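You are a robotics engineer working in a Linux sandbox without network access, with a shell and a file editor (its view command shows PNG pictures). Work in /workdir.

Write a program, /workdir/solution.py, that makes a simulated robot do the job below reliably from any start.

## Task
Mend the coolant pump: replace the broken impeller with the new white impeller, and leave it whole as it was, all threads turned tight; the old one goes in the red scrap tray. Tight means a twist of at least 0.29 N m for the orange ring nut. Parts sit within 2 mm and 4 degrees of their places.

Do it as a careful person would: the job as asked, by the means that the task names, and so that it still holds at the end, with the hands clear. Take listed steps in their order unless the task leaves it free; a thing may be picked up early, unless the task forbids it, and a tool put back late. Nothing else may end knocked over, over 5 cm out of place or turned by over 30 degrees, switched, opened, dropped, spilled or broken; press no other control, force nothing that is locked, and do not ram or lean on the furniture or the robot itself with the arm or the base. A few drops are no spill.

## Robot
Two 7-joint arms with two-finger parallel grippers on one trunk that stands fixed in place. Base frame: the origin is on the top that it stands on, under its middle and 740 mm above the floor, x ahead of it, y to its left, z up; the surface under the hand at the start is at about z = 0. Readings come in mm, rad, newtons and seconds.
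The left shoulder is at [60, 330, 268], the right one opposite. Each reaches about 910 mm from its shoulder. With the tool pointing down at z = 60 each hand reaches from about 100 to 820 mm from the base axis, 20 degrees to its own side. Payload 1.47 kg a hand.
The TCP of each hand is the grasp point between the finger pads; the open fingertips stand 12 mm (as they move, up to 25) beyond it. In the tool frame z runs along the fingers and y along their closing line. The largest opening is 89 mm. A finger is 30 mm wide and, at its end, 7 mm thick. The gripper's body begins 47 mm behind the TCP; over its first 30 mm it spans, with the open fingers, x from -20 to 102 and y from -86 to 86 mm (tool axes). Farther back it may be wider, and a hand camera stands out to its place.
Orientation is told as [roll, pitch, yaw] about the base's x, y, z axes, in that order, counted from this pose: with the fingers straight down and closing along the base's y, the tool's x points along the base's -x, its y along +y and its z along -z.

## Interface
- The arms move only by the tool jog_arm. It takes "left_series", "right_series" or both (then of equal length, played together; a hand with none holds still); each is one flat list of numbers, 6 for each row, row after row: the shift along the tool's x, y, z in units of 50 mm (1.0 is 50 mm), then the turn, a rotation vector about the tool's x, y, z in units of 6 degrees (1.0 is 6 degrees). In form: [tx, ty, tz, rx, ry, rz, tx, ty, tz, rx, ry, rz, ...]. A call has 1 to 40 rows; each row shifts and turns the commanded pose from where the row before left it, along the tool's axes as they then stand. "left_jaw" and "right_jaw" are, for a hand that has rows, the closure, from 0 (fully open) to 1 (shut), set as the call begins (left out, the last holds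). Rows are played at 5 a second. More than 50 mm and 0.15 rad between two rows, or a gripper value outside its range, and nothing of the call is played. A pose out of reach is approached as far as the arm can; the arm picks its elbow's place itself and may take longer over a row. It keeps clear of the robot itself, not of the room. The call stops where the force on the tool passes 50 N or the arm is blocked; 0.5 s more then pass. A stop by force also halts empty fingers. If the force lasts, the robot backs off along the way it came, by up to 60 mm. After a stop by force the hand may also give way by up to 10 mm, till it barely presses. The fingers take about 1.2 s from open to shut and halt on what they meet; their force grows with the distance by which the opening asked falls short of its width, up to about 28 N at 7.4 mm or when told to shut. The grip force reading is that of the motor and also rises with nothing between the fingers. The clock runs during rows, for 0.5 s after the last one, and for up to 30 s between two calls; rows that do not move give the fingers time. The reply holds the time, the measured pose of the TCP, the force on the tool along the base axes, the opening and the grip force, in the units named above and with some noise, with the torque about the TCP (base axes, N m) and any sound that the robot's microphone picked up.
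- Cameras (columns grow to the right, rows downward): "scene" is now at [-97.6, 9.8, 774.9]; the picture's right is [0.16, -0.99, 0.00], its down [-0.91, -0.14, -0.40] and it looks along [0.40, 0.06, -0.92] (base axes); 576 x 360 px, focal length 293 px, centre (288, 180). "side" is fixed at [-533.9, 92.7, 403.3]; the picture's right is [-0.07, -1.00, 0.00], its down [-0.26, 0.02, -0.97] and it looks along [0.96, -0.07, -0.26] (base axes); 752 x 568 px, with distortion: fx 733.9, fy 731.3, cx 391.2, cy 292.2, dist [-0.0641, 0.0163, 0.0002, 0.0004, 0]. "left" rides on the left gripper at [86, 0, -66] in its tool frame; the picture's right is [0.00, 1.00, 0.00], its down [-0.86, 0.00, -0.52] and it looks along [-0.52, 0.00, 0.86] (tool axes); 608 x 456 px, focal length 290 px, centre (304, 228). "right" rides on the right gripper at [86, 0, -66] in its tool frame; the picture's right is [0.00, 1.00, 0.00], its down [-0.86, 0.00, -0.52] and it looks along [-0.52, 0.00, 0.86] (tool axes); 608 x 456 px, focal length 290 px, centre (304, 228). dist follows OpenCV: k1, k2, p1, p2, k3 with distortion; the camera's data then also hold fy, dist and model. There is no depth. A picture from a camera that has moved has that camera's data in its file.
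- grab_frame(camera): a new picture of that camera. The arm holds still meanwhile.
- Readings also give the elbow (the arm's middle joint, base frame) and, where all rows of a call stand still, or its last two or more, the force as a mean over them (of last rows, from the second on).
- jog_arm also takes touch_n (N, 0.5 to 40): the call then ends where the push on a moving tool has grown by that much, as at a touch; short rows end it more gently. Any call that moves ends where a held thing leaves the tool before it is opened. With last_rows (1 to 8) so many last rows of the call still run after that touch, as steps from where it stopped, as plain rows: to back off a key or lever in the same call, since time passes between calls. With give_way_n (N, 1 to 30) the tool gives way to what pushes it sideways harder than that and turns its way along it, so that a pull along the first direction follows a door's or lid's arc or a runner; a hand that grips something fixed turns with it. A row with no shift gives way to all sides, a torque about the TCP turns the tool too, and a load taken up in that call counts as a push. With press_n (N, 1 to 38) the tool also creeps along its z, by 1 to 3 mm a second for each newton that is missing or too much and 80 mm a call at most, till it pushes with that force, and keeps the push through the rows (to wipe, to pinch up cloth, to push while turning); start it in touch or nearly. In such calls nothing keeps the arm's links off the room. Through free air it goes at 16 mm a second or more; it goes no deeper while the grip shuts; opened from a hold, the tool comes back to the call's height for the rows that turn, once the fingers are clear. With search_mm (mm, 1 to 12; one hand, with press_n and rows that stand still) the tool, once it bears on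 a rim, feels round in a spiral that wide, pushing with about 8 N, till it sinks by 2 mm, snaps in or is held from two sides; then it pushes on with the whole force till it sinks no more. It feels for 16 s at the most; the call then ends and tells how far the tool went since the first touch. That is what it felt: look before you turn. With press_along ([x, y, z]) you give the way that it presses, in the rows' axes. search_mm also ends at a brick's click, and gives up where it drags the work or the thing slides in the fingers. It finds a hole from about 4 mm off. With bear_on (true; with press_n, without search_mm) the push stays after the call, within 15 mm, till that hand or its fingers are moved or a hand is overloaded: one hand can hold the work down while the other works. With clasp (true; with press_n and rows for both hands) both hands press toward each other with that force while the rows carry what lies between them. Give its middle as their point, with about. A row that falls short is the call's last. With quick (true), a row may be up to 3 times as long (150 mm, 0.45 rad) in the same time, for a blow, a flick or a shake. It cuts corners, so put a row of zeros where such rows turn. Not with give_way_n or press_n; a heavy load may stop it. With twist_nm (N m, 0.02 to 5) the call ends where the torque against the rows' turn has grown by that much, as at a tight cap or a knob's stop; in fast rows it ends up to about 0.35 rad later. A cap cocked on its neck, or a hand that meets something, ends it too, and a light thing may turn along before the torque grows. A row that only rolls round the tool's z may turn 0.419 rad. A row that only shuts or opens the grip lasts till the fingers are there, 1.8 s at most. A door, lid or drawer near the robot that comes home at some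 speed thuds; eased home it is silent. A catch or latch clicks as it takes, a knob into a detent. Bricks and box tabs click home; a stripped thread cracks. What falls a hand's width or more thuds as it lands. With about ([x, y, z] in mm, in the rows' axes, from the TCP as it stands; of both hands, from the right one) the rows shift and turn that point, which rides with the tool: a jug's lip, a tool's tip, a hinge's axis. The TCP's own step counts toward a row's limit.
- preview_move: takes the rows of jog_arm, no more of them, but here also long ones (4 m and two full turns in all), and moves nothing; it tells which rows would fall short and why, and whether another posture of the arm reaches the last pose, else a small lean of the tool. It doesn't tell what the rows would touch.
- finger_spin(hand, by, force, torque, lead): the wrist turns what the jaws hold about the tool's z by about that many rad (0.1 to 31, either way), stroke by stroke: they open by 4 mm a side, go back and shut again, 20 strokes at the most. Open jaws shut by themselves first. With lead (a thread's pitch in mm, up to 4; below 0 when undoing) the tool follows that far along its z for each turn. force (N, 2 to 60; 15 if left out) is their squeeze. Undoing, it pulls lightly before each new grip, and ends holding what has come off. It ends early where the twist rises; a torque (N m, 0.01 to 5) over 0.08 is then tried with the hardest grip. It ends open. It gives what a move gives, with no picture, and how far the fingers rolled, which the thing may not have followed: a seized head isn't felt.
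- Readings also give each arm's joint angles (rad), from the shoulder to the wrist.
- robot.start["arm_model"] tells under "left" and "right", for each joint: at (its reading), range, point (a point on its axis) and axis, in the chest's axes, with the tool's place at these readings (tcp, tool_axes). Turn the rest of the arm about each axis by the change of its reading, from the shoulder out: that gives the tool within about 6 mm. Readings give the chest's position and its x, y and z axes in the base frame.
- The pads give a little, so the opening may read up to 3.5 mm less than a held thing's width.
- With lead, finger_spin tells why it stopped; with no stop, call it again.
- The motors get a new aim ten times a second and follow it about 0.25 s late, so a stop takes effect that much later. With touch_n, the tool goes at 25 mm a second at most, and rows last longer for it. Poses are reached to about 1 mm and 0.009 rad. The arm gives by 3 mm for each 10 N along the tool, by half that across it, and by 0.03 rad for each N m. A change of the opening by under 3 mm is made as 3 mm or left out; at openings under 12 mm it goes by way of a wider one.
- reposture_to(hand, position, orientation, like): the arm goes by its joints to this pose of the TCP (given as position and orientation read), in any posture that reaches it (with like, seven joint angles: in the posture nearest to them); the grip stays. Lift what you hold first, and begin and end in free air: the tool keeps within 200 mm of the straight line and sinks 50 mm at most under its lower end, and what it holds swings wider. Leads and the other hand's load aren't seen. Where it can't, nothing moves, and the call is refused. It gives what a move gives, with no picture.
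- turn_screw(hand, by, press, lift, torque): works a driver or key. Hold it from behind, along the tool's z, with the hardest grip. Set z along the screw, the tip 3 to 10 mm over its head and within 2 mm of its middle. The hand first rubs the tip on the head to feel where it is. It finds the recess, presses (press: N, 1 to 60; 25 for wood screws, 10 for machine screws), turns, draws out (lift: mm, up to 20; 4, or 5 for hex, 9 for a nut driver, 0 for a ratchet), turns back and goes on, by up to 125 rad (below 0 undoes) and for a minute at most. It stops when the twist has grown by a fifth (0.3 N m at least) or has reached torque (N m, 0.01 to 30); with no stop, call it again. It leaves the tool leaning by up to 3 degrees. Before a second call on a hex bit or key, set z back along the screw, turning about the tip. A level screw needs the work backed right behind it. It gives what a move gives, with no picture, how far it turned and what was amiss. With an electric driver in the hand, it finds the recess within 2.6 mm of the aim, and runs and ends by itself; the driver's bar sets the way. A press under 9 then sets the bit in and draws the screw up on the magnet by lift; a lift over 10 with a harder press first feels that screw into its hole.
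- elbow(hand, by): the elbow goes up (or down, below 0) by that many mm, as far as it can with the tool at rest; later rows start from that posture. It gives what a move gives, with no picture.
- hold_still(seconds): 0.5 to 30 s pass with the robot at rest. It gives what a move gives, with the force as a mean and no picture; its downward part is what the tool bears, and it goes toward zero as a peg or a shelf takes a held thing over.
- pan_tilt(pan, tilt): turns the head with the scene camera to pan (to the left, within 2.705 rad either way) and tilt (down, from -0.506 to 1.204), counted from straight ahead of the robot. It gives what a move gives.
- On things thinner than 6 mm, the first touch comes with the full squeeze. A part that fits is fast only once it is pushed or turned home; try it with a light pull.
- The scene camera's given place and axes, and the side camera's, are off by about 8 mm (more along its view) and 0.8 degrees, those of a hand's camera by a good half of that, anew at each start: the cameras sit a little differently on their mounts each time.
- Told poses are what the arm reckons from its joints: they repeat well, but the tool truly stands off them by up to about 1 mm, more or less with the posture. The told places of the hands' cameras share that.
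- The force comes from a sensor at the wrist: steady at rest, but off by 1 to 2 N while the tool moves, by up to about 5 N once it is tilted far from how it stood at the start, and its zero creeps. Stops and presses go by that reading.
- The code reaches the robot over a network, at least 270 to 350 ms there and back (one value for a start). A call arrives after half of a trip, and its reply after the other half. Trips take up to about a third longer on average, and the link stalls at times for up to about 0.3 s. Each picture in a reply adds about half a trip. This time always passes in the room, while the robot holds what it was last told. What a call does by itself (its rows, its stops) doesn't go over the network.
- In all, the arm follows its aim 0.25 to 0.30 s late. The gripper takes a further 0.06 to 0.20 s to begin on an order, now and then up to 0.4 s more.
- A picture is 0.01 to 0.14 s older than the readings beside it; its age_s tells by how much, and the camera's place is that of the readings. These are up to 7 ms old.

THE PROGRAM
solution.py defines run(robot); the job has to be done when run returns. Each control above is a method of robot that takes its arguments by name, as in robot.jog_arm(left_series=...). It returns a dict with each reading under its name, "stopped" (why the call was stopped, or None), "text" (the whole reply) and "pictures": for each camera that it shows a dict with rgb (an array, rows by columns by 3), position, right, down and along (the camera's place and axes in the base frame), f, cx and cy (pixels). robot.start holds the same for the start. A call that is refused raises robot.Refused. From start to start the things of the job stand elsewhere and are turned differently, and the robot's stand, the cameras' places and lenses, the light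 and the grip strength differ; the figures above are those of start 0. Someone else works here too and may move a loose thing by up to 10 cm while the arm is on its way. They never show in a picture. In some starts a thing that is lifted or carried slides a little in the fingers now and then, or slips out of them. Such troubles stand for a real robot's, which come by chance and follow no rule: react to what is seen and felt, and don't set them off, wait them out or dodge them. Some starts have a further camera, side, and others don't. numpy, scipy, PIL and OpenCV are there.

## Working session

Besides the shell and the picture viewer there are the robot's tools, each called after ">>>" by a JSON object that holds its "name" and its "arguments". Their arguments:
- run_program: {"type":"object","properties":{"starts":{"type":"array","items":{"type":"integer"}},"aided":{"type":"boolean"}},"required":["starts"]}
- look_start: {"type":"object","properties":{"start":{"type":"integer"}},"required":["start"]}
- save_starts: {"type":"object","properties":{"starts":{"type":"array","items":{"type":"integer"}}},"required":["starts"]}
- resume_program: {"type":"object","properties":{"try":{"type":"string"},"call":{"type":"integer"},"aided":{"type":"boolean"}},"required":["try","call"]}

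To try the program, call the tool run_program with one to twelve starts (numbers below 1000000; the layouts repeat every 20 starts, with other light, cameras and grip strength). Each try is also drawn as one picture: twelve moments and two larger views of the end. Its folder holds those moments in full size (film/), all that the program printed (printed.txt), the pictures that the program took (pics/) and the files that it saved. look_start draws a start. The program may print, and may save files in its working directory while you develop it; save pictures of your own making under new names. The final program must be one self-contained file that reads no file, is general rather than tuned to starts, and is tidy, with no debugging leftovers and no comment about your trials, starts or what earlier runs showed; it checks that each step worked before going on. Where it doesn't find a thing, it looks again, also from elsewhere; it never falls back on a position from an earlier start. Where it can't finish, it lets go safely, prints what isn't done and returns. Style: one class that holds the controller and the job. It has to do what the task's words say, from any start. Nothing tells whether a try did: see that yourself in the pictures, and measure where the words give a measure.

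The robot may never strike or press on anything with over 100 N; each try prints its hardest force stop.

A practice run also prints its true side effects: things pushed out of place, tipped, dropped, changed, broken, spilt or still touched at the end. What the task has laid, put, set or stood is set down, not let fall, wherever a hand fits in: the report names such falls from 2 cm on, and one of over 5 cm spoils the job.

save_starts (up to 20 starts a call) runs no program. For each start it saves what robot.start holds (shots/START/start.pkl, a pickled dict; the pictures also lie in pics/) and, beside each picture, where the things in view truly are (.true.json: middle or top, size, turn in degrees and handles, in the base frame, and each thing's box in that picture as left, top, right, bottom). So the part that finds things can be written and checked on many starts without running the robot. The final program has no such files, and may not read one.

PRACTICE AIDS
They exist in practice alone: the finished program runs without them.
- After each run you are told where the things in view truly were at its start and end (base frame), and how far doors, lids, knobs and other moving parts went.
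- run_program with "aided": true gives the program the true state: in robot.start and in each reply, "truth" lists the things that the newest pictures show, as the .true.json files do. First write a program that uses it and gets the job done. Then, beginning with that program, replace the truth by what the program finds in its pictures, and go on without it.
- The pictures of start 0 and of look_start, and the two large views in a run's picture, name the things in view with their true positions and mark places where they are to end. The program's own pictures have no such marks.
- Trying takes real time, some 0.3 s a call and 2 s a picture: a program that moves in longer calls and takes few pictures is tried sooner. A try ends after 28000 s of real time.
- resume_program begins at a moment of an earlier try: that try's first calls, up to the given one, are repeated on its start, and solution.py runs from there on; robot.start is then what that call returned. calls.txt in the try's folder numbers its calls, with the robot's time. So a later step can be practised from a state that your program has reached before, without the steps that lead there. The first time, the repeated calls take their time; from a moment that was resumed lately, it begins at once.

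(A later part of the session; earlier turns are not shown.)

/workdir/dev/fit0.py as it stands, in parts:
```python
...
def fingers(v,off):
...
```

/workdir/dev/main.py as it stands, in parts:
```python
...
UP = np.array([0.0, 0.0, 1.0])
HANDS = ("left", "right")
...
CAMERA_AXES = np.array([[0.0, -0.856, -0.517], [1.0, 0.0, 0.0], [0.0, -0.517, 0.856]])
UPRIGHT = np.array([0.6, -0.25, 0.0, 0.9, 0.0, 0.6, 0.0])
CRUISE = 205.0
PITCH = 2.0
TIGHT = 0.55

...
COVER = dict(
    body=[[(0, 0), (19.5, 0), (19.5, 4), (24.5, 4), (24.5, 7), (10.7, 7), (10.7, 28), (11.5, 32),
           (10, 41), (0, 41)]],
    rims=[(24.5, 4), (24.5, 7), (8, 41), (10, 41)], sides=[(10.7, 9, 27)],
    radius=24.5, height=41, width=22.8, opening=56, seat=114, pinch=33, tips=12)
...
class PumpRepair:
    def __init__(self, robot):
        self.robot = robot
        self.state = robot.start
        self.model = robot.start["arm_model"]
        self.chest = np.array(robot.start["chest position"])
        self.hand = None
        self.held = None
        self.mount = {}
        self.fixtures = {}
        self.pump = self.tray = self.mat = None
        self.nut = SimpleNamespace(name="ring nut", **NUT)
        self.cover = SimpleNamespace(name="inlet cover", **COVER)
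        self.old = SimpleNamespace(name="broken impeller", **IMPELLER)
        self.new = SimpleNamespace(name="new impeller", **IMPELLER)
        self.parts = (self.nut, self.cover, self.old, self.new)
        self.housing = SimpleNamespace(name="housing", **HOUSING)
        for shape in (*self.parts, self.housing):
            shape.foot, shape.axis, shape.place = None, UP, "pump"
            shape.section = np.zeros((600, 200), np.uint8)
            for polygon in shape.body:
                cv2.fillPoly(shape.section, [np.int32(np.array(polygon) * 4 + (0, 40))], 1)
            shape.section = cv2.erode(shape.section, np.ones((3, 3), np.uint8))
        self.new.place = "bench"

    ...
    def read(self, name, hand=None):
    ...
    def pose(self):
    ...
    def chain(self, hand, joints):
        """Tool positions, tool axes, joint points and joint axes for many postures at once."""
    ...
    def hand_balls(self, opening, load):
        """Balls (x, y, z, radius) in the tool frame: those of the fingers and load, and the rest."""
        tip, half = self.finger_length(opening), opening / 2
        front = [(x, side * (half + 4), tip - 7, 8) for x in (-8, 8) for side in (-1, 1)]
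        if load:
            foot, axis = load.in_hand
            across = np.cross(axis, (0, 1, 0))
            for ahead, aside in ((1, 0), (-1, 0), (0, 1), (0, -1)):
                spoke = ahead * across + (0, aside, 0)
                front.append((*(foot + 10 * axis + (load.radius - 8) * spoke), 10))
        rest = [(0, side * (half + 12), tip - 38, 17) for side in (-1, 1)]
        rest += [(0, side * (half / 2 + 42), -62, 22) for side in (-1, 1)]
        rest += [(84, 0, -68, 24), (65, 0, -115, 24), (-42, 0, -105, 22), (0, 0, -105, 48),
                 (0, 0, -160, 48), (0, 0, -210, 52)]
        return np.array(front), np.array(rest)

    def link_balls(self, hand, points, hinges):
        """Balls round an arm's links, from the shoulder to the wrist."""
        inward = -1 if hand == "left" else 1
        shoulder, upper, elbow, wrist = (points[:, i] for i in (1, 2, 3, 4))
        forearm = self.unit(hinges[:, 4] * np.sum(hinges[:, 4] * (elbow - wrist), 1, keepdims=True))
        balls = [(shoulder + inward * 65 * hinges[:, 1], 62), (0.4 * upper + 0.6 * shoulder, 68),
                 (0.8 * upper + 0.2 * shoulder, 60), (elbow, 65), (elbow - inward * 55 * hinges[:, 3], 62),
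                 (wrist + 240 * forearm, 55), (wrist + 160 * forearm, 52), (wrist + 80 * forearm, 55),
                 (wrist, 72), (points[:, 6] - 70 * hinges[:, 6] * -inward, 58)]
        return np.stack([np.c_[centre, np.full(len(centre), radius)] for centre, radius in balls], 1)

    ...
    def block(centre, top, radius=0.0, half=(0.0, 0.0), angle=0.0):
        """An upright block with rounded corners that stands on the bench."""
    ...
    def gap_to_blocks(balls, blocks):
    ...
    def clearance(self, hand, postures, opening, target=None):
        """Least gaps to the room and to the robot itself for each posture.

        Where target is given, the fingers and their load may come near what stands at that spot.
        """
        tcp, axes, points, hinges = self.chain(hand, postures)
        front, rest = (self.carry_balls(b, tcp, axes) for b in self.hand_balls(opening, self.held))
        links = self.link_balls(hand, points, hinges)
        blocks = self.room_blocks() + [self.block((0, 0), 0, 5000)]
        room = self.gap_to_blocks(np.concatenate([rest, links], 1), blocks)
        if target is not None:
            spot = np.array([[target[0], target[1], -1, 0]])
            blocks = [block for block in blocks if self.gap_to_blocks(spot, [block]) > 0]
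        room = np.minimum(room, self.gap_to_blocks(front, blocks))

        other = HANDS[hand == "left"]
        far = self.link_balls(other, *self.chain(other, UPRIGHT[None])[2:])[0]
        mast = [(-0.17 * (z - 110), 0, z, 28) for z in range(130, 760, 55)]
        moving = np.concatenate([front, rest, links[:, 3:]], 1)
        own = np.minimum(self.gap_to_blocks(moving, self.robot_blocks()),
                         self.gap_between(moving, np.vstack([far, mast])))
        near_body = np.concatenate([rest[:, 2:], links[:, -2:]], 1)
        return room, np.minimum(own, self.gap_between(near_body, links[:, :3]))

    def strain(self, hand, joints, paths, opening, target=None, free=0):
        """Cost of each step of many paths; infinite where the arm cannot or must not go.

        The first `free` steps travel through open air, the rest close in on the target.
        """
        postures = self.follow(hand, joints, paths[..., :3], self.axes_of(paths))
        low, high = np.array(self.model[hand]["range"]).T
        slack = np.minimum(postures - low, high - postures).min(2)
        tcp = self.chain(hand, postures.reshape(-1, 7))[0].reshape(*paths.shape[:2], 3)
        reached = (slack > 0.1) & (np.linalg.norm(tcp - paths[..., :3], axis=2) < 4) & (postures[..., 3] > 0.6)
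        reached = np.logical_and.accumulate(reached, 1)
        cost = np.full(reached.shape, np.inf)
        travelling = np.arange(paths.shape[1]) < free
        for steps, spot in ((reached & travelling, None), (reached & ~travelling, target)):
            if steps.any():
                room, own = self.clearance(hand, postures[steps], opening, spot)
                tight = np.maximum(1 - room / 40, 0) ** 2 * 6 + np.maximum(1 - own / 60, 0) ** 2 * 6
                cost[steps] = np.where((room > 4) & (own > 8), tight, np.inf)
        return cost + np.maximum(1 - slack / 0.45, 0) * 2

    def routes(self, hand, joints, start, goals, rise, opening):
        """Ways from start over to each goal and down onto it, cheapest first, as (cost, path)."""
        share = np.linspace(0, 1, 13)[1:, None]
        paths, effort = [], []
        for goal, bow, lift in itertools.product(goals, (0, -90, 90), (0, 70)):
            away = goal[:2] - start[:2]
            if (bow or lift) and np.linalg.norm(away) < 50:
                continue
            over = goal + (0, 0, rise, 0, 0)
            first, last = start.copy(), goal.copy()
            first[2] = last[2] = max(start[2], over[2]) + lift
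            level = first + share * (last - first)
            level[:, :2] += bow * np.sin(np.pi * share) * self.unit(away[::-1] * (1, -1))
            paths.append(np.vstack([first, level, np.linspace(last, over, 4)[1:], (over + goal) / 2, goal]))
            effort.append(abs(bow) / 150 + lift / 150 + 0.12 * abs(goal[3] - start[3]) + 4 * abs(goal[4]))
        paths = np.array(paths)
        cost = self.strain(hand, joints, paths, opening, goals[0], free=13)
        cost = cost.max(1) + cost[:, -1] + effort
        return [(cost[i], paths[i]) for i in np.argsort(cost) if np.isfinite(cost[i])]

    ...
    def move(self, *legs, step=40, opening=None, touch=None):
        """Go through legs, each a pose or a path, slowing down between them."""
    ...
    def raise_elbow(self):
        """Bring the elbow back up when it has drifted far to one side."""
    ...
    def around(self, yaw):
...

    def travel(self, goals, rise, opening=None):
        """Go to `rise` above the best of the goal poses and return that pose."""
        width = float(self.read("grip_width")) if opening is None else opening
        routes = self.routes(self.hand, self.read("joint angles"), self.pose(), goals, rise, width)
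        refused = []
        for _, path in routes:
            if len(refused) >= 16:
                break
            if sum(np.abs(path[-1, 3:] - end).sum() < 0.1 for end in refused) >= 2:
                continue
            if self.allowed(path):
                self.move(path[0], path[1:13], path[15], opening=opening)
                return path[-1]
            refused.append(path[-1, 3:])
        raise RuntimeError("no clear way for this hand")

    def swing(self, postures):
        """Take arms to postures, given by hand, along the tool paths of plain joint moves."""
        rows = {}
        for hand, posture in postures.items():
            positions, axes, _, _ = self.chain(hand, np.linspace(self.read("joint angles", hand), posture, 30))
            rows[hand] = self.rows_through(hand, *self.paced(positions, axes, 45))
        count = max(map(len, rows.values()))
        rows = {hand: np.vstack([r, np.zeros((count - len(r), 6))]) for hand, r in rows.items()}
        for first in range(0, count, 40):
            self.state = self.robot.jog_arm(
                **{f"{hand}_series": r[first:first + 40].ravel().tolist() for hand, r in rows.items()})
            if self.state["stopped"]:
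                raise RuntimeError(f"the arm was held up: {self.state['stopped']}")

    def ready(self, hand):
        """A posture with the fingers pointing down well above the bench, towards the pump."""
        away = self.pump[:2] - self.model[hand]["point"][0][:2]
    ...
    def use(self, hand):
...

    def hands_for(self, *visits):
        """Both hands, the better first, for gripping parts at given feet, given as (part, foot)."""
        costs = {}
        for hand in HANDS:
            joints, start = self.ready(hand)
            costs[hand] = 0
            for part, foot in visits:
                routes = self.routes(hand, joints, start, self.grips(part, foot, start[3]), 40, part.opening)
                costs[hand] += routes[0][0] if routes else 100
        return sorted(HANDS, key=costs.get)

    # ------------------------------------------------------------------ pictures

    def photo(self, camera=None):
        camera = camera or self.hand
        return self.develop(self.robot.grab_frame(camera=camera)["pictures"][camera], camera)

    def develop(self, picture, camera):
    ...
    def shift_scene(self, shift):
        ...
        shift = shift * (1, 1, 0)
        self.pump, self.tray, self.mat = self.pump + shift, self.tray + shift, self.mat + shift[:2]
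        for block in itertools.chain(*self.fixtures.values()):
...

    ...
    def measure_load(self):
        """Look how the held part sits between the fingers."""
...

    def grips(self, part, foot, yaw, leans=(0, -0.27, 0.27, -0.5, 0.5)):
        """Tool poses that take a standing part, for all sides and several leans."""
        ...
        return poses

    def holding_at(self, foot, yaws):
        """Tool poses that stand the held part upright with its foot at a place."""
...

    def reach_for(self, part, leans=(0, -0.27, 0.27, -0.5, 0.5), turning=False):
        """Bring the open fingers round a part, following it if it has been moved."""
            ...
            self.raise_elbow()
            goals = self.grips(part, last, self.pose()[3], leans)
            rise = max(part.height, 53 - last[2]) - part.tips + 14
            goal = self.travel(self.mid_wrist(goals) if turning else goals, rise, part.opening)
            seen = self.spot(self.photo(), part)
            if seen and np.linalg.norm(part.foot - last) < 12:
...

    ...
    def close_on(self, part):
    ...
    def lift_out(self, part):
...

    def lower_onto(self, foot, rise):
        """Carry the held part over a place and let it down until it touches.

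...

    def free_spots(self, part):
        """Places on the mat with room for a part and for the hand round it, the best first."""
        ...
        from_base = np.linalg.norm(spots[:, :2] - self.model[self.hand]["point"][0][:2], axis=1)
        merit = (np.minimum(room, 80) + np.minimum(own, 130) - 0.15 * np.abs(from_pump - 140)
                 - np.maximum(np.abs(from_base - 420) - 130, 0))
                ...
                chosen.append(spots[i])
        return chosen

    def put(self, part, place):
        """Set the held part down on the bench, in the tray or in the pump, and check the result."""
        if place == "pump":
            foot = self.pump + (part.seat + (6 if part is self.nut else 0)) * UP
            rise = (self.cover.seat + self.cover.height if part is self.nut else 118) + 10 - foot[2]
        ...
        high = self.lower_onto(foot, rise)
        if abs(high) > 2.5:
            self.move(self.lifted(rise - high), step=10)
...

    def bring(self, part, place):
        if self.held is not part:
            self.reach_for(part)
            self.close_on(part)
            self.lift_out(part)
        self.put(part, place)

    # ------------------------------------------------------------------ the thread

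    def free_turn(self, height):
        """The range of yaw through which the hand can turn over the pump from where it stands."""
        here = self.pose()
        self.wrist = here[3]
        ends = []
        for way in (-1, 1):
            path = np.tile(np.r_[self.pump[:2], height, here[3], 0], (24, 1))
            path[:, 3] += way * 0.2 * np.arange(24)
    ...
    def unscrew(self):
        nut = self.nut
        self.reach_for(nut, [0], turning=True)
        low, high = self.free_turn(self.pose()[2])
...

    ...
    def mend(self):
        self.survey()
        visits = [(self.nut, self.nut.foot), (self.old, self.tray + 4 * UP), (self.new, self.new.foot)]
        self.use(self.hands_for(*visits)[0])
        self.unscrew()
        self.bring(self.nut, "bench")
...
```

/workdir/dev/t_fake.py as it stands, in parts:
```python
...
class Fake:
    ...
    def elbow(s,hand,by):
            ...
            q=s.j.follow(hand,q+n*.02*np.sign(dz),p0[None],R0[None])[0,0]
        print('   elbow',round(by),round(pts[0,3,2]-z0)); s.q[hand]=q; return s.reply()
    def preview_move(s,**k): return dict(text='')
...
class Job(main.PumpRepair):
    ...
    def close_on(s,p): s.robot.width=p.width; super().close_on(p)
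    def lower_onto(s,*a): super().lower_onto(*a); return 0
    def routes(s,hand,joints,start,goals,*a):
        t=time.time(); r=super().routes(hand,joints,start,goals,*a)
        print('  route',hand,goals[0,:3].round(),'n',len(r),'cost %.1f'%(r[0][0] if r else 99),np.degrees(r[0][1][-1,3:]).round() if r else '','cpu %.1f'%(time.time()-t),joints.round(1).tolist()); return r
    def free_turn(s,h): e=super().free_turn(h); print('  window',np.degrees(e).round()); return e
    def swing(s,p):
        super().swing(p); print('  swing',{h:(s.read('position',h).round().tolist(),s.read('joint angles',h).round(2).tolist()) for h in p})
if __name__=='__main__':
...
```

View /tmp/b.png

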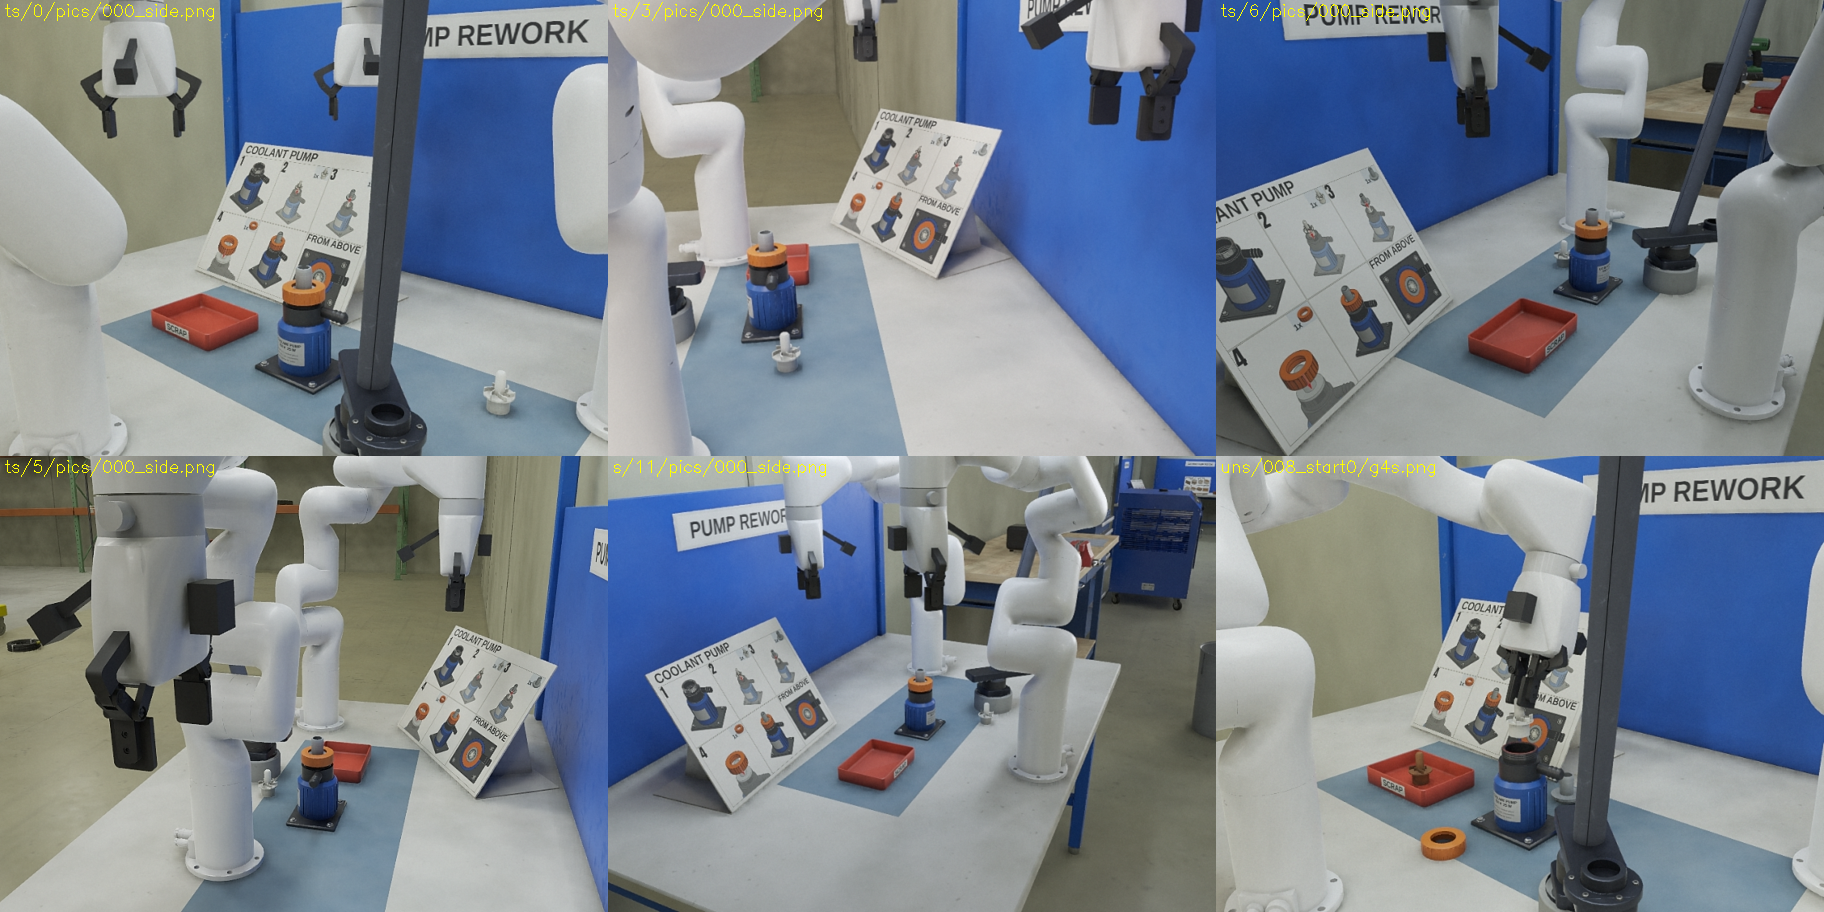

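```bash
cd /workdir; python3 - <<'E'
s=open('dev/main.py').read()
s=s.replace("""        rest = [(0, side * (half + 12), tip - 38, 17) for side in (-1, 1)]
        rest += [(0, side * (half / 2 + 42), -62, 22) for side in (-1, 1)]
        rest += [(84, 0, -68, 24), (65, 0, -115, 24), (-42, 0, -105, 22), (0, 0, -105, 48),
                 (0, 0, -160, 48), (0, 0, -210, 52)]
""","""        front += [(0, side * (half + 12), tip - 38, 17) for side in (-1, 1)]
        rest = [(0, side * (half / 2 + 42), -62, 22) for side in (-1, 1)]
        rest += [(86, 0, -66, 22), (58, 0, -98, 15), (-42, 0, -100, 22), (0, 0, -95, 48),
                 (0, 0, -145, 46), (0, 0, -195, 50), (0, 0, -245, 56)]
""")
s=s.replace("""                 (wrist, 72), (points[:, 6] - 70 * hinges[:, 6] * -inward, 58)]""","""                 (wrist, 72)]""")
s=s.replace("near_body = np.concatenate([rest[:, 2:], links[:, -2:]], 1)","near_body = np.concatenate([rest, links[:, -1:]], 1)")
s=s.replace("UPRIGHT = np.array([0.6, -0.25, 0.0, 0.9, 0.0, 0.6, 0.0])","UPRIGHT = np.array([0.55, -0.3, 0.0, 1.05, 0.0, 1.1, 0.0])")
open('dev/main.py','w').write(s)
E
python3 dev/t_fake.py 0 3
```

```text
START 0
  swing {'left': ([400.0, 122.0, 872.0], [0.43, -0.3, 0.06, 1.05, 0.07, 1.1, -0.03]), 'right': ([400.0, -122.0, 872.0], [-0.04, -0.32, 0.29, 1.04, 0.36, 1.13, -0.16])}
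  route left [226.  57. 136.] n 56 cost 1.2 [61.  0.] cpu 0.1 [1.0, -0.4, 0.0, 2.2, 0.0, 1.4, 0.0]
  route left [382. 213.  66.] n 337 cost 0.0 [121.   0.] cpu 0.6 [1.0, -0.4, 0.0, 2.2, 0.0, 1.4, 0.0]
  route left [ 103. -179.   62.] n 76 cost 2.4 [211. -15.] cpu 0.6 [1.0, -0.4, 0.0, 2.2, 0.0, 1.4, 0.0]
  route right [226.  57. 136.] n 342 cost 1.1 [247.   0.] cpu 0.7 [1.2, -0.4, 0.0, 2.2, 0.0, 1.4, 0.0]
  route right [382. 213.  66.] n 147 cost 0.0 [247.   0.] cpu 0.6 [1.2, -0.4, 0.0, 2.2, 0.0, 1.4, 0.0]
  route right [ 103. -179.   62.] n 48 cost 3.3 [247. -29.] cpu 0.7 [1.2, -0.4, 0.0, 2.2, 0.0, 1.4, 0.0]
  swing {'left': ([239.0, 35.0, 341.0], [0.65, -0.47, 0.29, 2.15, 0.13, 1.45, -0.13])}
  route left [226.  57. 136.] n 5 cost 1.2 [61.  0.] cpu 0.0 [0.7, -0.5, 0.3, 2.1, 0.1, 1.5, -0.1]
  window [-30. 302.]Traceback (most recent call last):
  File "/workdir/dev/t_fake.py", line 60, in <module>
    try: j.mend()
         ~~~~~~^^
  File "/workdir/dev/main.py", line 1026, in mend
    self.bring(self.nut, "bench")
    ~~~~~~~~~~^^^^^^^^^^^^^^^^^^^
  File "/workdir/dev/main.py", line 947, in bring
    self.put(part, place)
    ~~~~~~~~^^^^^^^^^^^^^
  File "/workdir/dev/main.py", line 930, in put
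    foot, rise = self.free_spots(part)[0], 30
                 ~~~~~~~~~~~~~~~^^^^^^
  File "/workdir/dev/main.py", line 908, in free_spots
    if cv2.pointPolygonTest(self.mat, (x, y), True) > part.radius + 8])
       ~~~~~~~~~~~~~~~~~~~~^^^^^^^^^^^^^^^^^^^^^^^^
cv2.error: OpenCV(4.12.0) /io/opencv/modules/imgproc/src/geometry.cpp:105: error: (-215:Assertion failed) total >= 0 && (depth == CV_32S || depth == CV_32F) in function 'pointPolygonTest'
```

```bash
cd /workdir; sed -i 's/self.tray + shift, self.mat + shift\[:2\]/self.tray + shift, np.float32(self.mat + shift[:2])/' dev/main.py; wc -l dev/main.py; python3 dev/t_fake.py 0 3
```

```text
1037 dev/main.py
START 0
  swing {'left': ([400.0, 122.0, 872.0], [0.43, -0.3, 0.06, 1.05, 0.07, 1.1, -0.03]), 'right': ([400.0, -122.0, 872.0], [-0.04, -0.32, 0.29, 1.04, 0.36, 1.13, -0.16])}
  route left [226.  57. 136.] n 56 cost 1.2 [61.  0.] cpu 0.1 [1.0, -0.4, 0.0, 2.2, 0.0, 1.4, 0.0]
  route left [382. 213.  66.] n 337 cost 0.0 [121.   0.] cpu 0.7 [1.0, -0.4, 0.0, 2.2, 0.0, 1.4, 0.0]
  route left [ 103. -179.   62.] n 76 cost 2.4 [211. -15.] cpu 0.6 [1.0, -0.4, 0.0, 2.2, 0.0, 1.4, 0.0]
  route right [226.  57. 136.] n 342 cost 1.1 [247.   0.] cpu 0.7 [1.2, -0.4, 0.0, 2.2, 0.0, 1.4, 0.0]
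  route right [382. 213.  66.] n 147 cost 0.0 [247.   0.] cpu 0.6 [1.2, -0.4, 0.0, 2.2, 0.0, 1.4, 0.0]
  route right [ 103. -179.   62.] n 48 cost 3.3 [247. -29.] cpu 0.7 [1.2, -0.4, 0.0, 2.2, 0.0, 1.4, 0.0]
  swing {'left': ([239.0, 35.0, 341.0], [0.65, -0.47, 0.29, 2.15, 0.13, 1.45, -0.13])}
  route left [226.  57. 136.] n 5 cost 1.2 [61.  0.] cpu 0.0 [0.7, -0.5, 0.3, 2.1, 0.1, 1.5, -0.1]
  window [-30. 302.]
  route left [240. -85.  25.] n 54 cost 1.4 [-208.   -0.] cpu 0.1 [0.2, -0.7, 0.7, 2.6, 0.5, 1.2, 2.7]
  route left [226.  57. 151.] n 339 cost 0.8 [212.   0.] cpu 0.6 [0.5, -0.0, 0.6, 2.1, 0.0, 1.0, 0.6]
  route left [300. -10.  37.] n 36 cost 4.9 [-238.   -0.] cpu 0.1 [0.4, -0.6, 0.5, 2.6, 0.3, 1.1, 1.3]
  route left [226.  57. 146.] n 334 cost 1.6 [212.   0.] cpu 0.7 [0.6, -0.2, 0.4, 2.3, 0.1, 1.0, -0.1]
  route left [382. 213.  66.] n 74 cost 0.5 [-148.   -0.] cpu 0.1 [0.4, -0.6, 0.5, 2.6, 0.3, 1.1, 1.3]
  route left [ 103. -179.   62.] n 73 cost 2.0 [-148.  -29.] cpu 0.6 [0.2, -0.4, 0.1, 2.5, 0.1, 1.0, 0.9]
  route left [226.  67. 150.] n 0 cost 99.0  cpu 0.3 [0.7, 0.1, 0.6, 2.1, 0.6, 0.9, 1.5]
FAIL no clear way for this hand
time 143 cpu 7
START 3
  swing {'left': ([400.0, 122.0, 872.0], [0.53, -0.3, 0.01, 1.05, 0.01, 1.1, -0.0]), 'right': ([400.0, -122.0, 873.0], [1.05, -0.32, -0.25, 1.04, -0.31, 1.13, 0.13])}
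  route left [170.   0. 136.] n 57 cost 1.7 [108.   0.] cpu 0.1 [1.2, -0.4, 0.0, 2.2, 0.0, 1.4, 0.0]
  route left [170. 220.  66.] n 97 cost 3.3 [-42.  29.] cpu 0.7 [1.2, -0.4, 0.0, 2.2, 0.0, 1.4, 0.0]
  route left [ 195. -133.   62.] n 204 cost 0.0 [108.   0.] cpu 0.6 [1.2, -0.4, 0.0, 2.2, 0.0, 1.4, 0.0]
  route right [170.   0. 136.] n 57 cost 1.7 [252.   0.] cpu 0.1 [1.2, -0.4, 0.0, 2.2, 0.0, 1.4, 0.0]
  route right [170. 220.  66.] n 180 cost 1.2 [192. -15.] cpu 0.6 [1.2, -0.4, 0.0, 2.2, 0.0, 1.4, 0.0]
  route right [ 195. -133.   62.] n 194 cost 2.9 [432.   0.] cpu 0.7 [1.2, -0.4, 0.0, 2.2, 0.0, 1.4, 0.0]
  swing {'left': ([169.0, 2.0, 341.0], [0.84, -0.48, 0.31, 2.15, 0.14, 1.45, -0.15])}
  route left [170.   0. 136.] n 5 cost 1.7 [108.   0.] cpu 0.0 [0.8, -0.5, 0.3, 2.1, 0.1, 1.5, -0.1]
  window [-41. 280.]
  route left [289.  75.  25.] n 60 cost 0.8 [-110.   -0.] cpu 0.1 [0.5, -0.5, 0.7, 2.5, 0.4, 1.1, 2.7]
  route left [170.   0. 151.] n 349 cost 0.8 [-110.    0.] cpu 0.5 [0.4, -0.4, 0.4, 2.5, 0.2, 1.1, 1.9]
  route left [289. -75.  37.] n 62 cost 0.3 [-110.   -0.] cpu 0.1 [0.6, -0.5, 0.6, 2.5, 0.3, 1.1, 2.2]
  route left [170.   0. 146.] n 336 cost 1.6 [-260.    0.] cpu 0.5 [0.4, 0.0, 0.7, 2.1, -0.0, 1.0, 2.3]
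  route left [170. 220.  66.] n 0 cost 99.0  cpu 0.1 [0.8, -0.4, 0.4, 2.5, 0.2, 1.1, -0.3]
FAIL no clear way for this hand
time 118 cpu 5
```

```bash
cd /workdir; python3 - <<'E'
s=open('dev/main.py').read()
def rep(a,b,n=1):
    global s
    assert s.count(a)>=1,a
    s=s.replace(a,b)
rep("""        self.mount = {}
""","""        self.mount = {}
        self.parked = {}
""")
rep("self.chain(other, UPRIGHT[None])","self.chain(other, self.parked[other][None])")
rep("""        travelling = np.arange(paths.shape[1]) < free
""","""        travelling = np.arange(paths.shape[1]) < free
        room_now, own_now = self.clearance(hand, joints[None], opening, None if free else target)
""")
rep("cost[steps] = np.where((room > 4) & (own > 8), tight, np.inf)","cost[steps] = np.where((room > min(4, room_now[0] - 1)) & (own > min(8, own_now[0] - 1)), tight, np.inf)")
rep('''    def routes(self, hand, joints, start, goals, rise, opening):
        """Ways from start over to each goal and down onto it, cheapest first, as (cost, path)."""''','''    def routes(self, hand, joints, start, goals, rise, opening, extra=None):
        """Ways from start over to each goal and down onto it, cheapest first, as (cost, path)."""''')
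rep("""            effort.append(abs(bow) / 150 + lift / 150 + 0.12 * abs(goal[3] - start[3]) + 4 * abs(goal[4]))
""","""            effort.append(abs(bow) / 150 + lift / 150 + 0.12 * abs(goal[3] - start[3]) + 3 * abs(goal[4])
                          + (extra(goal) if extra else 0))
""")
rep("def travel(self, goals, rise, opening=None):","def travel(self, goals, rise, opening=None, extra=None):")
rep("self.pose(), goals, rise, width)","self.pose(), goals, rise, width, extra)")
rep("""                raise RuntimeError(f"the arm was held up: {self.state['stopped']}")

""","""                raise RuntimeError(f"the arm was held up: {self.state['stopped']}")
        self.parked.update({hand: self.read("joint angles", hand) for hand in postures if postures[hand] is UPRIGHT})

""")
a=s.index("    def hands_for(self"); b=s.index("    # ------------------------------------------------------------------ pictures")
s=s[:a]+'''    def ease(self, hand, part, foot):
        """What it costs a hand to grip a part standing at foot, for each lean of the fingers."""
        joints, start = self.ready(hand)
        costs = dict.fromkeys(LEANS, 50.0)
        for cost, path in self.routes(hand, joints, start, self.grips(part, foot, start[3]), 40, part.opening):
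            costs[path[-1, 4]] = min(costs[path[-1, 4]], cost)
        return np.array(list(costs.values()))

    def effort(self, hand, part, place):
        """What it costs a hand to take a part from where it is to a place."""
        return min(self.ease(hand, part, part.foot) + self.ease(hand, part, self.destination(part, place)))

    def destination(self, part, place):
        if place == "tray":
            return self.tray + 4 * UP
        return self.pump + (part.seat + (LOOSE if part is self.nut else 0)) * UP

'''+s[b:]
rep("PITCH = 2.0\n","LEANS = (0.0, -0.27, 0.27, -0.5, 0.5)\nPITCH = 2.0\nLOOSE = 6.0\n")
rep("def grips(self, part, foot, yaw, leans=(0, -0.27, 0.27, -0.5, 0.5)):","def grips(self, part, foot, yaw, leans=LEANS):")
rep("def reach_for(self, part, leans=(0, -0.27, 0.27, -0.5, 0.5), turning=False):","def reach_for(self, part, extra=None, turning=False):")
rep("goals = self.grips(part, last, self.pose()[3], leans)","goals = self.grips(part, last, self.pose()[3], LEANS[:1] if turning else LEANS)")
rep("rise, part.opening)\n            seen","rise, part.opening, extra)\n            seen")
rep("self.reach_for(nut, [0], turning=True)","self.reach_for(nut, turning=True)")
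a=s.index("    def lower_onto(self"); b=s.index("    def free_spots(self")
s=s[:a]+'''    def lower_onto(self, feet, rise):
        """Carry the held part over the handiest of some places and let it down until it touches.

        Returns that place and how far above it the part has come to rest.
        """
        self.raise_elbow()
        goals = np.vstack([self.holding_at(foot, self.around(self.pose()[3])) for foot in feet])
        goal = self.travel(goals, rise)
        foot = min(feet, key=lambda foot: np.linalg.norm(self.holding_at(foot, [goal[3]])[0] - goal))
        self.measure_load()
        goal = self.holding_at(foot, [self.pose()[3]])[0]
        for _ in range(2):
            self.move(goal + (0, 0, rise, 0, 0))
        if not self.move(goal + (0, 0, 6, 0, 0), step=5, touch=3):
            self.move(goal - (0, 0, 4, 0, 0), step=2, touch=3)
        return foot, self.pose()[2] - goal[2]

'''+s[b:]
rep("merit = (np.minimum(room, 80) + np.minimum(own, 130) - 0.15 * np.abs(from_pump - 140)","merit = (np.minimum(room, 70) + np.minimum(own, 130) + np.minimum(from_pump, 150) - 0.15 * from_pump")
rep("        return chosen\n","        return chosen[:5]\n")
a=s.index("        if place == \"pump\":\n            foot = self.pump"); b=s.index("        if abs(high) > 2.5")
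s=s[:a]+'''        feet = self.free_spots(part) if place == "bench" else [self.destination(part, place)]
        rim = {"bench": 20, "tray": 38, "pump": COVER["seat"] + COVER["height"] if part is self.nut else 118}[place]
        rise = rim + 10 - feet[0][2]
        foot, high = self.lower_onto(feet, rise)
'''+s[b:]
a=s.index("    def bring(self"); b=s.index("    # ------------------------------------------------------------------ the thread")
s=s[:a]+'''    def bring(self, part, place):
        if self.held is not part:
            extra = None
            if place != "bench":
                other = HANDS[self.hand == "left"]
                cost = self.effort(self.hand, part, place)
                if cost > 7 and self.effort(other, part, place) < cost - 4:
                    self.use(other)
                onward = dict(zip(LEANS, self.ease(self.hand, part, self.destination(part, place))))
                extra = lambda goal: onward[goal[4]]
            self.reach_for(part, extra)
            self.close_on(part)
            self.lift_out(part)
        self.put(part, place)

'''+s[b:]
rep("""        visits = [(self.nut, self.nut.foot), (self.old, self.tray + 4 * UP), (self.new, self.new.foot)]
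        self.use(self.hands_for(*visits)[0])
""","""        self.use(min(HANDS, key=lambda hand: 2 * self.ease(hand, self.nut, self.nut.foot)[0]
                     + self.effort(hand, self.old, "tray") + min(self.effort(hand, self.new, "pump"), 12)))
""")
open('dev/main.py','w').write(s)
s=open('dev/t_fake.py').read()
s=s.replace("def lower_onto(s,*a): super().lower_onto(*a); return 0","def lower_onto(s,*a): return super().lower_onto(*a)[0],0")
s=s.replace("""        print('  route',hand,goals[0,:3].round(),'n',len(r),'cost %.1f'%(r[0][0] if r else 99),np.degrees(r[0][1][-1,3:]).round() if r else '','cpu %.1f'%(time.time()-t),joints.round(1).tolist()); return r""",
"""        if hand==s.hand and np.allclose(joints,s.read('joint angles')): print(hand[0],(r[0][1][-1] if r else goals[0])[:2].round().astype(int).tolist(),'c%.1f'%(r[0][0] if r else 99),'t%d'%np.degrees(r[0][1][-1,4]) if r and abs(r[0][1][-1,4])>.01 else '',end=' | ')
        return r""")
s=s.replace("print('  window',np.degrees(e).round())","print('W',round(np.degrees(e[1]-e[0])),end=' | ')").replace("; print('  swing',{h:(s.read('position',h).round().tolist(),s.read('joint angles',h).round(2).tolist()) for h in p})","").replace("print('   elbow',round(by),round(pts[0,3,2]-z0))","print('E',round(by),round(pts[0,3,2]-z0),end=' | ')")
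open('dev/t_fake.py','w').write(s)
E
(python3 dev/t_fake.py 0 1 2 3 4 5 6 7 8 9 > /tmp/o1 2>&1 &  python3 dev/t_fake.py 10 11 12 13 14 15 16 17 18 19 > /tmp/o2 2>&1; wait); cat /tmp/o1 /tmp/o2
```

```text
START 0
r [226, 57] c1.1  | W 309 | r [285, -55] c1.7  | r [226, 57] c0.8  | r [240, 185] c2.3  | r [226, 57] c1.3  | r [382, 213] c0.5  | r [107, -170] c4.9 t-28 | E 116 109 | r [220, 65] c99.0  | FAIL no clear way for this hand
time 150 cpu 12
START 1
r [156, -14] c1.8  | W 332 | r [302, -26] c1.2  | r [156, -14] c0.9  | r [362, 34] c1.3  | r [156, -14] c1.5  | r [312, 142] c0.5  | r [162, 111] c1.2  | r [156, -14] c99.0  | FAIL no clear way for this hand
time 140 cpu 11
START 2
r [226, 57] c1.1  | W 298 | r [251, -91] c1.7  | r [226, 57] c0.9  | r [236, 179] c0.6  | r [226, 57] c1.1  | r [382, 213] c0.5  | r [90, 90] c3.9 t-15 | r [226, 62] c99.0  | FAIL no clear way for this hand
time 149 cpu 12
START 3
r [170, 0] c1.7  | W 321 | r [289, 90] c0.7  | r [170, 0] c0.9  | r [289, -30] c0.4  | r [171, 5] c2.2 t-15 | r [175, 222] c1.5 t-15 | r [205, -134] c3.9 t-28 | r [176, 8] c99.0  | FAIL no clear way for this hand
time 148 cpu 6
START 4
r [156, -14] c1.7  | W 344 | r [313, -18] c0.8  | r [156, -14] c0.9  | r [373, 42] c1.8  | r [156, -14] c1.4  | r [312, 142] c0.5  | r [117, 117] c1.3  | r [156, -14] c99.0  | FAIL no clear way for this hand
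time 140 cpu 7
START 5
l [170, -150] c3.5  | W 160 | l [293, -119] c0.6  | l [171, -148] c1.7 t-15 | l [293, -222] c1.3 t-15 | l [172, -145] c2.6 t-15 | l [175, 68] c1.5 t-15 | l [53, -98] c11.8 t-15 | l [173, -154] c99.0  | FAIL no clear way for this hand
time 157 cpu 10
START 6
l [156, -14] c2.6  | W 321 | l [308, -22] c1.0  | l [156, -14] c0.8  | l [368, 38] c3.8  | l [156, -14] c2.0  | l [312, 142] c1.2  | l [173, -124] c1.4  | l [156, -14] c99.0  | FAIL no clear way for this hand
time 145 cpu 6
START 7
r [156, -14] c1.7  | W 344 | r [317, -21] c0.8  | r [156, -14] c0.9  | r [392, 54] c0.5  | r [156, -14] c1.4  | r [312, 142] c0.5  | r [151, 103] c1.2  | r [156, -14] c99.0  | FAIL no clear way for this hand
time 139 cpu 7
START 8
r [170, 0] c1.7  | W 332 | r [290, 96] c0.7  | r [170, 0] c0.8  | r [290, -39] c0.4  | r [169, 5] c2.2 t-15 | r [175, 221] c1.5 t-15 | r [246, -183] c3.2 t-28 | r [173, 10] c99.0  | FAIL no clear way for this hand
time 137 cpu 7
START 9
r [170, 0] c1.7  | W 321 | r [289, -27] c1.1  | r [170, 0] c0.9  | r [289, 93] c0.9  | r [170, 0] c2.0  | r [170, 220] c1.1  | r [236, -102] c2.8 t-15 | r [172, 5] c99.0  | FAIL no clear way for this hand
time 158 cpu 6
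START 10
r [226, 57] c1.1  | W 298 | r [198, -87] c3.5  | r [226, 57] c1.5  | r [243, 183] c1.9  | r [226, 57] c1.4  | r [382, 213] c0.5  | r [286, -68] c1.3  | r [226, 57] c99.0  | FAIL no clear way for this hand
time 140 cpu 12
START 11
r [226, 57] c1.1  | W 298 | r [373, 53] c1.0  | r [226, 57] c0.9  | r [283, -67] c0.3  | r [226, 57] c1.2  | r [382, 213] c0.5  | r [65, 85] c6.1 t-15 | r [226, 62] c99.0  | FAIL no clear way for this hand
time 145 cpu 9
START 12
r [156, -14] c1.7  | W 344 | r [320, -15] c1.4  | r [156, -14] c0.9  | r [395, 60] c0.5  | r [156, -14] c1.5  | r [312, 142] c0.5  | r [235, -71] c2.7 t-15 | r [159, -10] c99.0  | FAIL no clear way for this hand
time 138 cpu 7
START 13
r [226, 57] c1.1  | W 298 | r [196, -85] c3.9  | r [226, 57] c1.6  | r [241, 185] c1.5  | r [226, 57] c1.4  | r [382, 213] c0.5  | r [284, -56] c1.2  | r [226, 57] c99.0  | FAIL no clear way for this hand
time 141 cpu 8
START 14
r [226, 57] c1.1  | W 298 | r [281, -53] c1.6  | E 57 57 | r [226, 57] c0.9  | r [206, 187] c0.4  | r [226, 57] c1.3  | r [382, 213] c0.5  | r [128, 83] c6.6  | r [226, 57] c99.0  | FAIL no clear way for this hand
time 151 cpu 8
START 15
l [170, -50] c1.1  | W 309 | l [291, 41] c0.5  | l [170, -50] c0.6  | l [291, -139] c0.3  | l [176, -41] c3.7 t-28 | l [175, 161] c2.4 t-28 | l [183, -165] c3.5 t-15 | l [175, -50] c99.0  | FAIL no clear way for this hand
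time 145 cpu 7
START 16
l [297, 127] c1.3  | W 344 | E 116 112 | l [237, -14] c99.0  | FAIL no clear way for this hand
time 60 cpu 4
START 17
r [170, -50] c1.6  | W 344 | r [277, 45] c0.9  | r [170, -50] c0.9  | r [292, 150] c0.4  | r [170, -50] c2.1  | r [170, 170] c1.0  | r [335, -81] c2.1  | r [170, -50] c99.0  | FAIL no clear way for this hand
time 137 cpu 7
START 18
r [170, -50] c1.6  | W 344 | r [291, 36] c0.6  | r [170, -50] c1.0  | r [291, 141] c0.4  | r [169, -45] c2.5 t-15 | r [175, 171] c1.5 t-15 | r [310, -117] c1.9  | r [170, -50] c99.0  | FAIL no clear way for this hand
time 139 cpu 7
START 19
l [170, -50] c1.1  | W 309 | l [290, 38] c0.5  | l [170, -50] c0.6  | l [275, -157] c0.4  | l [176, -41] c3.7 t-28 | l [175, 161] c2.4 t-28 | l [43, -100] c6.9 t-15 | l [174, -48] c99.0  | FAIL no clear way for this hand
time 145 cpu 7
```

```bash
cd /workdir; cat > dev/ed.py <<'E'
class Ed:
    def __init__(s,f='/workdir/dev/main.py'): s.f=f; s.s=open(f).read()
    def rep(s,a,b):
        assert s.s.count(a)>=1,'MISSING: '+a
        s.s=s.s.replace(a,b)
    def cut(s,a,b,new):
        i=s.s.index(a); j=s.s.index(b,i); s.s=s.s[:i]+new+s.s[j:]
    def save(s): open(s.f,'w').write(s.s)
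E
python3 - <<'E'
import sys; sys.path.insert(0,'dev')
from ed import Ed
e=Ed()
e.rep("self.block(self.pump - 45 * along, 102, 10, (15, 0), angle)","self.block(self.pump - 52 * along, 102, 9, (8, 0), angle)")
e.rep("reached = (slack > 0.1) & (np.linalg.norm(tcp - paths[..., :3], axis=2) < 4) & (postures[..., 3] > 0.6)",
"""least = min(0.15, np.minimum(joints - low, high - joints).min() - 0.04)
        reached = (slack > least) & (np.linalg.norm(tcp - paths[..., :3], axis=2) < 4) & (postures[..., 3] > 0.6)""")
e.rep("        return np.array(list(costs.values()))\n","""        elbow_room = np.array([[*self.model[hand]["point"][0][:2], 450, 430]])
        cramped = self.gap_to_blocks(elbow_room, self.fixtures.get("panel", [])) < 0
        return np.array(list(costs.values())) + 2 * cramped
""")
e.save()
E
(python3 dev/t_fake.py 0 1 2 3 4 5 6 7 8 9 > /tmp/o1 2>&1 &  python3 dev/t_fake.py 10 11 12 13 14 15 16 17 18 19 > /tmp/o2 2>&1; wait); cat /tmp/o1 /tmp/o2
```

```text
START 0
l [226, 57] c1.2  | W 332 | l [195, -145] c1.3  | l [226, 57] c0.5  | l [270, -70] c0.3  | l [226, 57] c0.4  | l [382, 213] c0.5  | l [112, -174] c4.7 t-28 | l [236, 57] c5.3 t-28 | l [270, -70] c0.3  | l [226, 57] c2.2  | E 41 41 | l [195, -145] c0.5  | l [226, 57] c2.5  | l [226, 57] c0.5  | W 321 | 
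time 273 cpu 10
START 1
l [156, -14] c2.6  | W 309 | l [182, -161] c0.5  | l [156, -14] c0.7  | l [272, -71] c0.4  | l [156, -14] c1.3  | l [312, 142] c1.2  | l [164, 106] c4.5 t15 | E 63 62 | l [161, -15] c5.2 t15 |    LIMIT left [1.15, -0.23, 0.0, 2.37, 0.25, 1.15, -2.23]
l [272, -71] c0.5  | l [156, -14] c2.5  | l [182, -161] c0.6  | l [156, -14] c3.1  | l [156, -14] c1.8  | W 321 | 
time 281 cpu 9
START 2
l [226, 57] c1.2  | W 332 | E 106 103 | l [161, -136] c3.7  |    LIMIT left [1.22, 0.3, 0.14, 2.21, -0.07, 0.63, 2.17]
l [226, 57] c0.5  | l [251, -91] c0.5  | l [226, 57] c0.2  | l [382, 213] c0.5  | l [86, 87] c7.2  | l [226, 57] c4.5  | l [251, -91] c0.2  | l [226, 57] c2.7  | l [161, -136] c0.8  | l [226, 57] c2.7  | l [226, 57] c0.3  | W 332 | 
time 280 cpu 11
START 3
l [170, 0] c1.7  | W 321 | l [289, -90] c0.9  | l [170, 0] c0.5  | l [289, 30] c0.3  | l [178, 7] c4.7 t-28 | l [177, 212] c3.5 t-28 | l [195, -133] c0.3  | l [170, 0] c3.8  | l [289, 30] c0.1  | l [170, 0] c2.3  | l [289, -90] c0.8  | l [170, 0] c2.2  | l [170, 0] c0.9  | W 321 | 
time 273 cpu 9
START 4
l [156, -14] c2.6  | W 321 | l [313, -18] c1.0  | l [156, -14] c0.8  | l [208, -123] c0.4  | l [156, -14] c1.0  | l [312, 142] c1.2  | l [121, 115] c5.4 t-15 | l [161, -14] c4.8 t-15 | l [208, -123] c0.5  | l [156, -14] c2.4  | l [313, -18] c1.0  | l [156, -14] c2.4  | l [156, -14] c2.3  | W 332 | 
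time 284 cpu 8
START 5
l [170, -150] c3.5  | W 160 | l [293, -119] c0.6  | l [171, -148] c1.6 t-15 | l [293, -222] c1.3 t-15 | l [172, -145] c2.0 t-15 | l [175, 68] c1.5 t-15 | l [53, -98] c11.2 t-15 | l [167, -146] c6.7 t-15 | l [294, -224] c4.8 t-15 | l [171, -149] c3.4 t-15 | l [296, -116] c2.4 t-15 | l [173, -147] c3.1 t-15 | l [170, -150] c99.0  | FAIL no clear way for this hand
time 226 cpu 13
START 6
l [156, -14] c2.6  | W 309 | l [308, -22] c0.7  | l [156, -14] c0.6  | l [368, 38] c2.7  | l [156, -14] c1.3  | l [312, 142] c1.2  | l [173, -124] c0.6  | l [156, -14] c4.0  | l [368, 38] c4.8  | l [156, -14] c2.5  | l [308, -22] c0.8  | l [156, -14] c3.1  | l [156, -14] c1.8  | W 321 | 
time 277 cpu 11
START 7
l [156, -14] c2.6  | W 321 | l [182, -156] c1.0  | l [156, -14] c0.6  | l [317, -21] c0.3  | l [156, -14] c1.0  | l [312, 142] c1.2  | l [151, 103] c4.1  | E 65 56 | l [156, -14] c5.9  |    LIMIT left [0.51, -0.45, 0.73, 2.48, 0.35, 1.04, -0.48]
l [317, -21] c0.5  | l [156, -14] c2.3  | l [182, -156] c0.6  | l [156, -14] c2.5  | l [156, -14] c2.3  | W 332 | 
time 289 cpu 9
START 8
r [170, 0] c1.7  | W 332 | r [290, 96] c0.7  | r [170, 0] c0.6  | r [290, -39] c0.4  | r [169, 5] c1.8 t-15 | r [175, 221] c1.5 t-15 | r [240, -182] c2.8 t-15 | r [174, 3] c4.6 t-15 | r [290, -39] c0.1  | r [170, 0] c2.3  | r [290, 96] c0.9  | r [170, 0] c2.3  | r [170, 0] c1.0  | W 321 | 
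time 269 cpu 9
START 9
r [170, 0] c1.7  | W 309 | r [289, -27] c1.1  | r [170, 0] c0.7  | r [289, 93] c0.5  | r [170, 0] c1.0  | r [170, 220] c1.1  | r [231, -103] c2.1  | r [170, 0] c3.9  | r [289, 93] c1.4  | r [170, 0] c2.3  | r [289, -27] c1.3  | r [170, 0] c2.3  | r [170, 0] c1.0  | W 321 | 
time 292 cpu 9
START 10
l [226, 57] c1.2  | W 321 | l [153, -132] c0.8  | l [226, 57] c0.5  | l [228, -102] c2.2  | l [226, 57] c0.1  | l [382, 213] c0.5  | l [286, -68] c2.0  | l [226, 57] c4.1  | l [228, -102] c0.3  | l [226, 57] c2.5  | l [153, -132] c0.7  | l [226, 57] c2.5  | l [226, 57] c0.7  | W 332 | 
time 281 cpu 10
START 11
l [226, 57] c1.2  | W 344 | E 86 84 | l [223, -97] c3.7  |    LIMIT left [1.17, 0.25, 0.04, 2.29, -0.02, 0.61, 1.98]
l [226, 57] c0.5  | l [373, 53] c0.4  | l [226, 57] c0.2  | l [382, 213] c0.5  | l [61, 82] c7.7  | l [226, 57] c4.4  | l [373, 53] c0.5  | l [226, 57] c2.8  | l [223, -97] c0.6  | l [226, 57] c2.7  | l [226, 57] c0.6  | W 332 | 
time 271 cpu 12
START 12
l [156, -14] c2.6  | W 321 | l [170, -165] c0.8  | l [156, -14] c0.7  | l [320, -30] c0.3  | l [156, -14] c1.0  | l [312, 142] c1.2  | l [230, -70] c1.9  | l [156, -14] c4.0  | l [320, -30] c0.8  | l [156, -14] c2.3  | l [170, -165] c0.6  | l [156, -14] c2.5  | l [156, -14] c2.3  | W 309 | 
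time 275 cpu 10
START 13
l [226, 57] c1.2  | W 332 | E 41 41 | l [151, -130] c2.7  |    LIMIT left [1.1, 0.29, 0.28, 2.24, -0.13, 0.63, 2.55]
l [226, 57] c0.5  | l [226, -100] c1.1  | l [226, 57] c0.4  | l [382, 213] c0.5  | l [284, -56] c2.0  | l [226, 57] c3.9  | l [226, -100] c0.4  | l [226, 57] c2.2  | l [151, -130] c0.6  | l [226, 57] c2.3  | l [226, 57] c0.5  | W 332 | 
time 269 cpu 9
START 14
l [226, 57] c1.2  | W 344 | E 79 78 | l [221, -98] c3.8  |    LIMIT left [1.18, 0.25, 0.03, 2.29, -0.01, 0.61, 1.98]
l [226, 57] c0.5  | l [311, -23] c0.6  | l [226, 57] c0.2  | l [382, 213] c0.5  | l [128, 83] c7.8  | l [226, 57] c4.3  | l [311, -23] c0.4  | l [226, 57] c2.6  | l [221, -98] c0.5  | l [226, 57] c2.7  | l [226, 57] c0.4  | W 332 | 
time 275 cpu 10
START 15
l [170, -50] c1.1  | W 309 | l [291, 41] c0.5  | l [170, -50] c0.5  | l [291, -139] c0.3  | l [176, -41] c3.3 t-28 | l [175, 161] c2.4 t-28 | l [183, -165] c2.8 t-15 | l [174, -53] c5.1 t-15 | l [291, -139] c0.0  | l [170, -50] c2.6  | l [291, 41] c0.5  | l [170, -50] c2.7  | l [170, -50] c0.5  | W 309 | 
time 275 cpu 10
START 16
l [297, 127] c1.2  | W 344 | E 116 112 | l [267, -74] c4.2  |    LIMIT left [0.96, 0.24, 0.13, 2.3, -0.06, 0.6, 2.31]
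l [297, 127] c0.5  | l [177, -119] c0.3  | l [297, 127] c0.2  | l [453, 283] c0.5  | l [131, 68] c3.2  | l [297, 127] c4.0  | l [177, -119] c0.3  | l [297, 127] c2.4  | l [267, -74] c0.6  | l [297, 127] c2.2  | l [297, 127] c0.8  | W 332 | 
time 269 cpu 9
START 17
r [170, -50] c1.6  | W 332 | r [277, 45] c1.0  | r [170, -50] c0.9  | r [292, 150] c0.4  | r [170, -50] c1.2  | r [170, 170] c1.0  | r [335, -81] c1.1  | r [170, -50] c4.5  | r [292, 150] c1.1  | r [170, -50] c2.9  | r [277, 45] c0.9  | r [170, -50] c3.0  | r [170, -50] c0.7  | W 344 | 
time 272 cpu 10
START 18
r [170, -50] c1.6  | W 332 | r [291, 36] c0.6  | r [170, -50] c0.8  | r [291, 141] c0.4  | r [170, -50] c1.5  | r [170, 170] c1.1  | r [310, -117] c1.4  | r [170, -50] c4.0  | r [291, 141] c0.5  | r [170, -50] c2.3  | r [291, 36] c0.8  | r [170, -50] c2.9  | r [170, -50] c0.7  | W 344 | 
time 267 cpu 10
START 19
l [170, -50] c1.1  | W 309 | l [290, 38] c0.5  | l [170, -50] c0.5  | l [275, -157] c0.3  | l [176, -41] c3.3 t-28 | l [175, 161] c2.4 t-28 | l [43, -100] c6.3 t-15 | l [174, -53] c5.1 t-15 | l [275, -157] c0.0  | l [170, -50] c2.6  | l [290, 38] c0.5  | l [170, -50] c2.7  | l [170, -50] c0.5  | W 321 | 
time 278 cpu 11
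```

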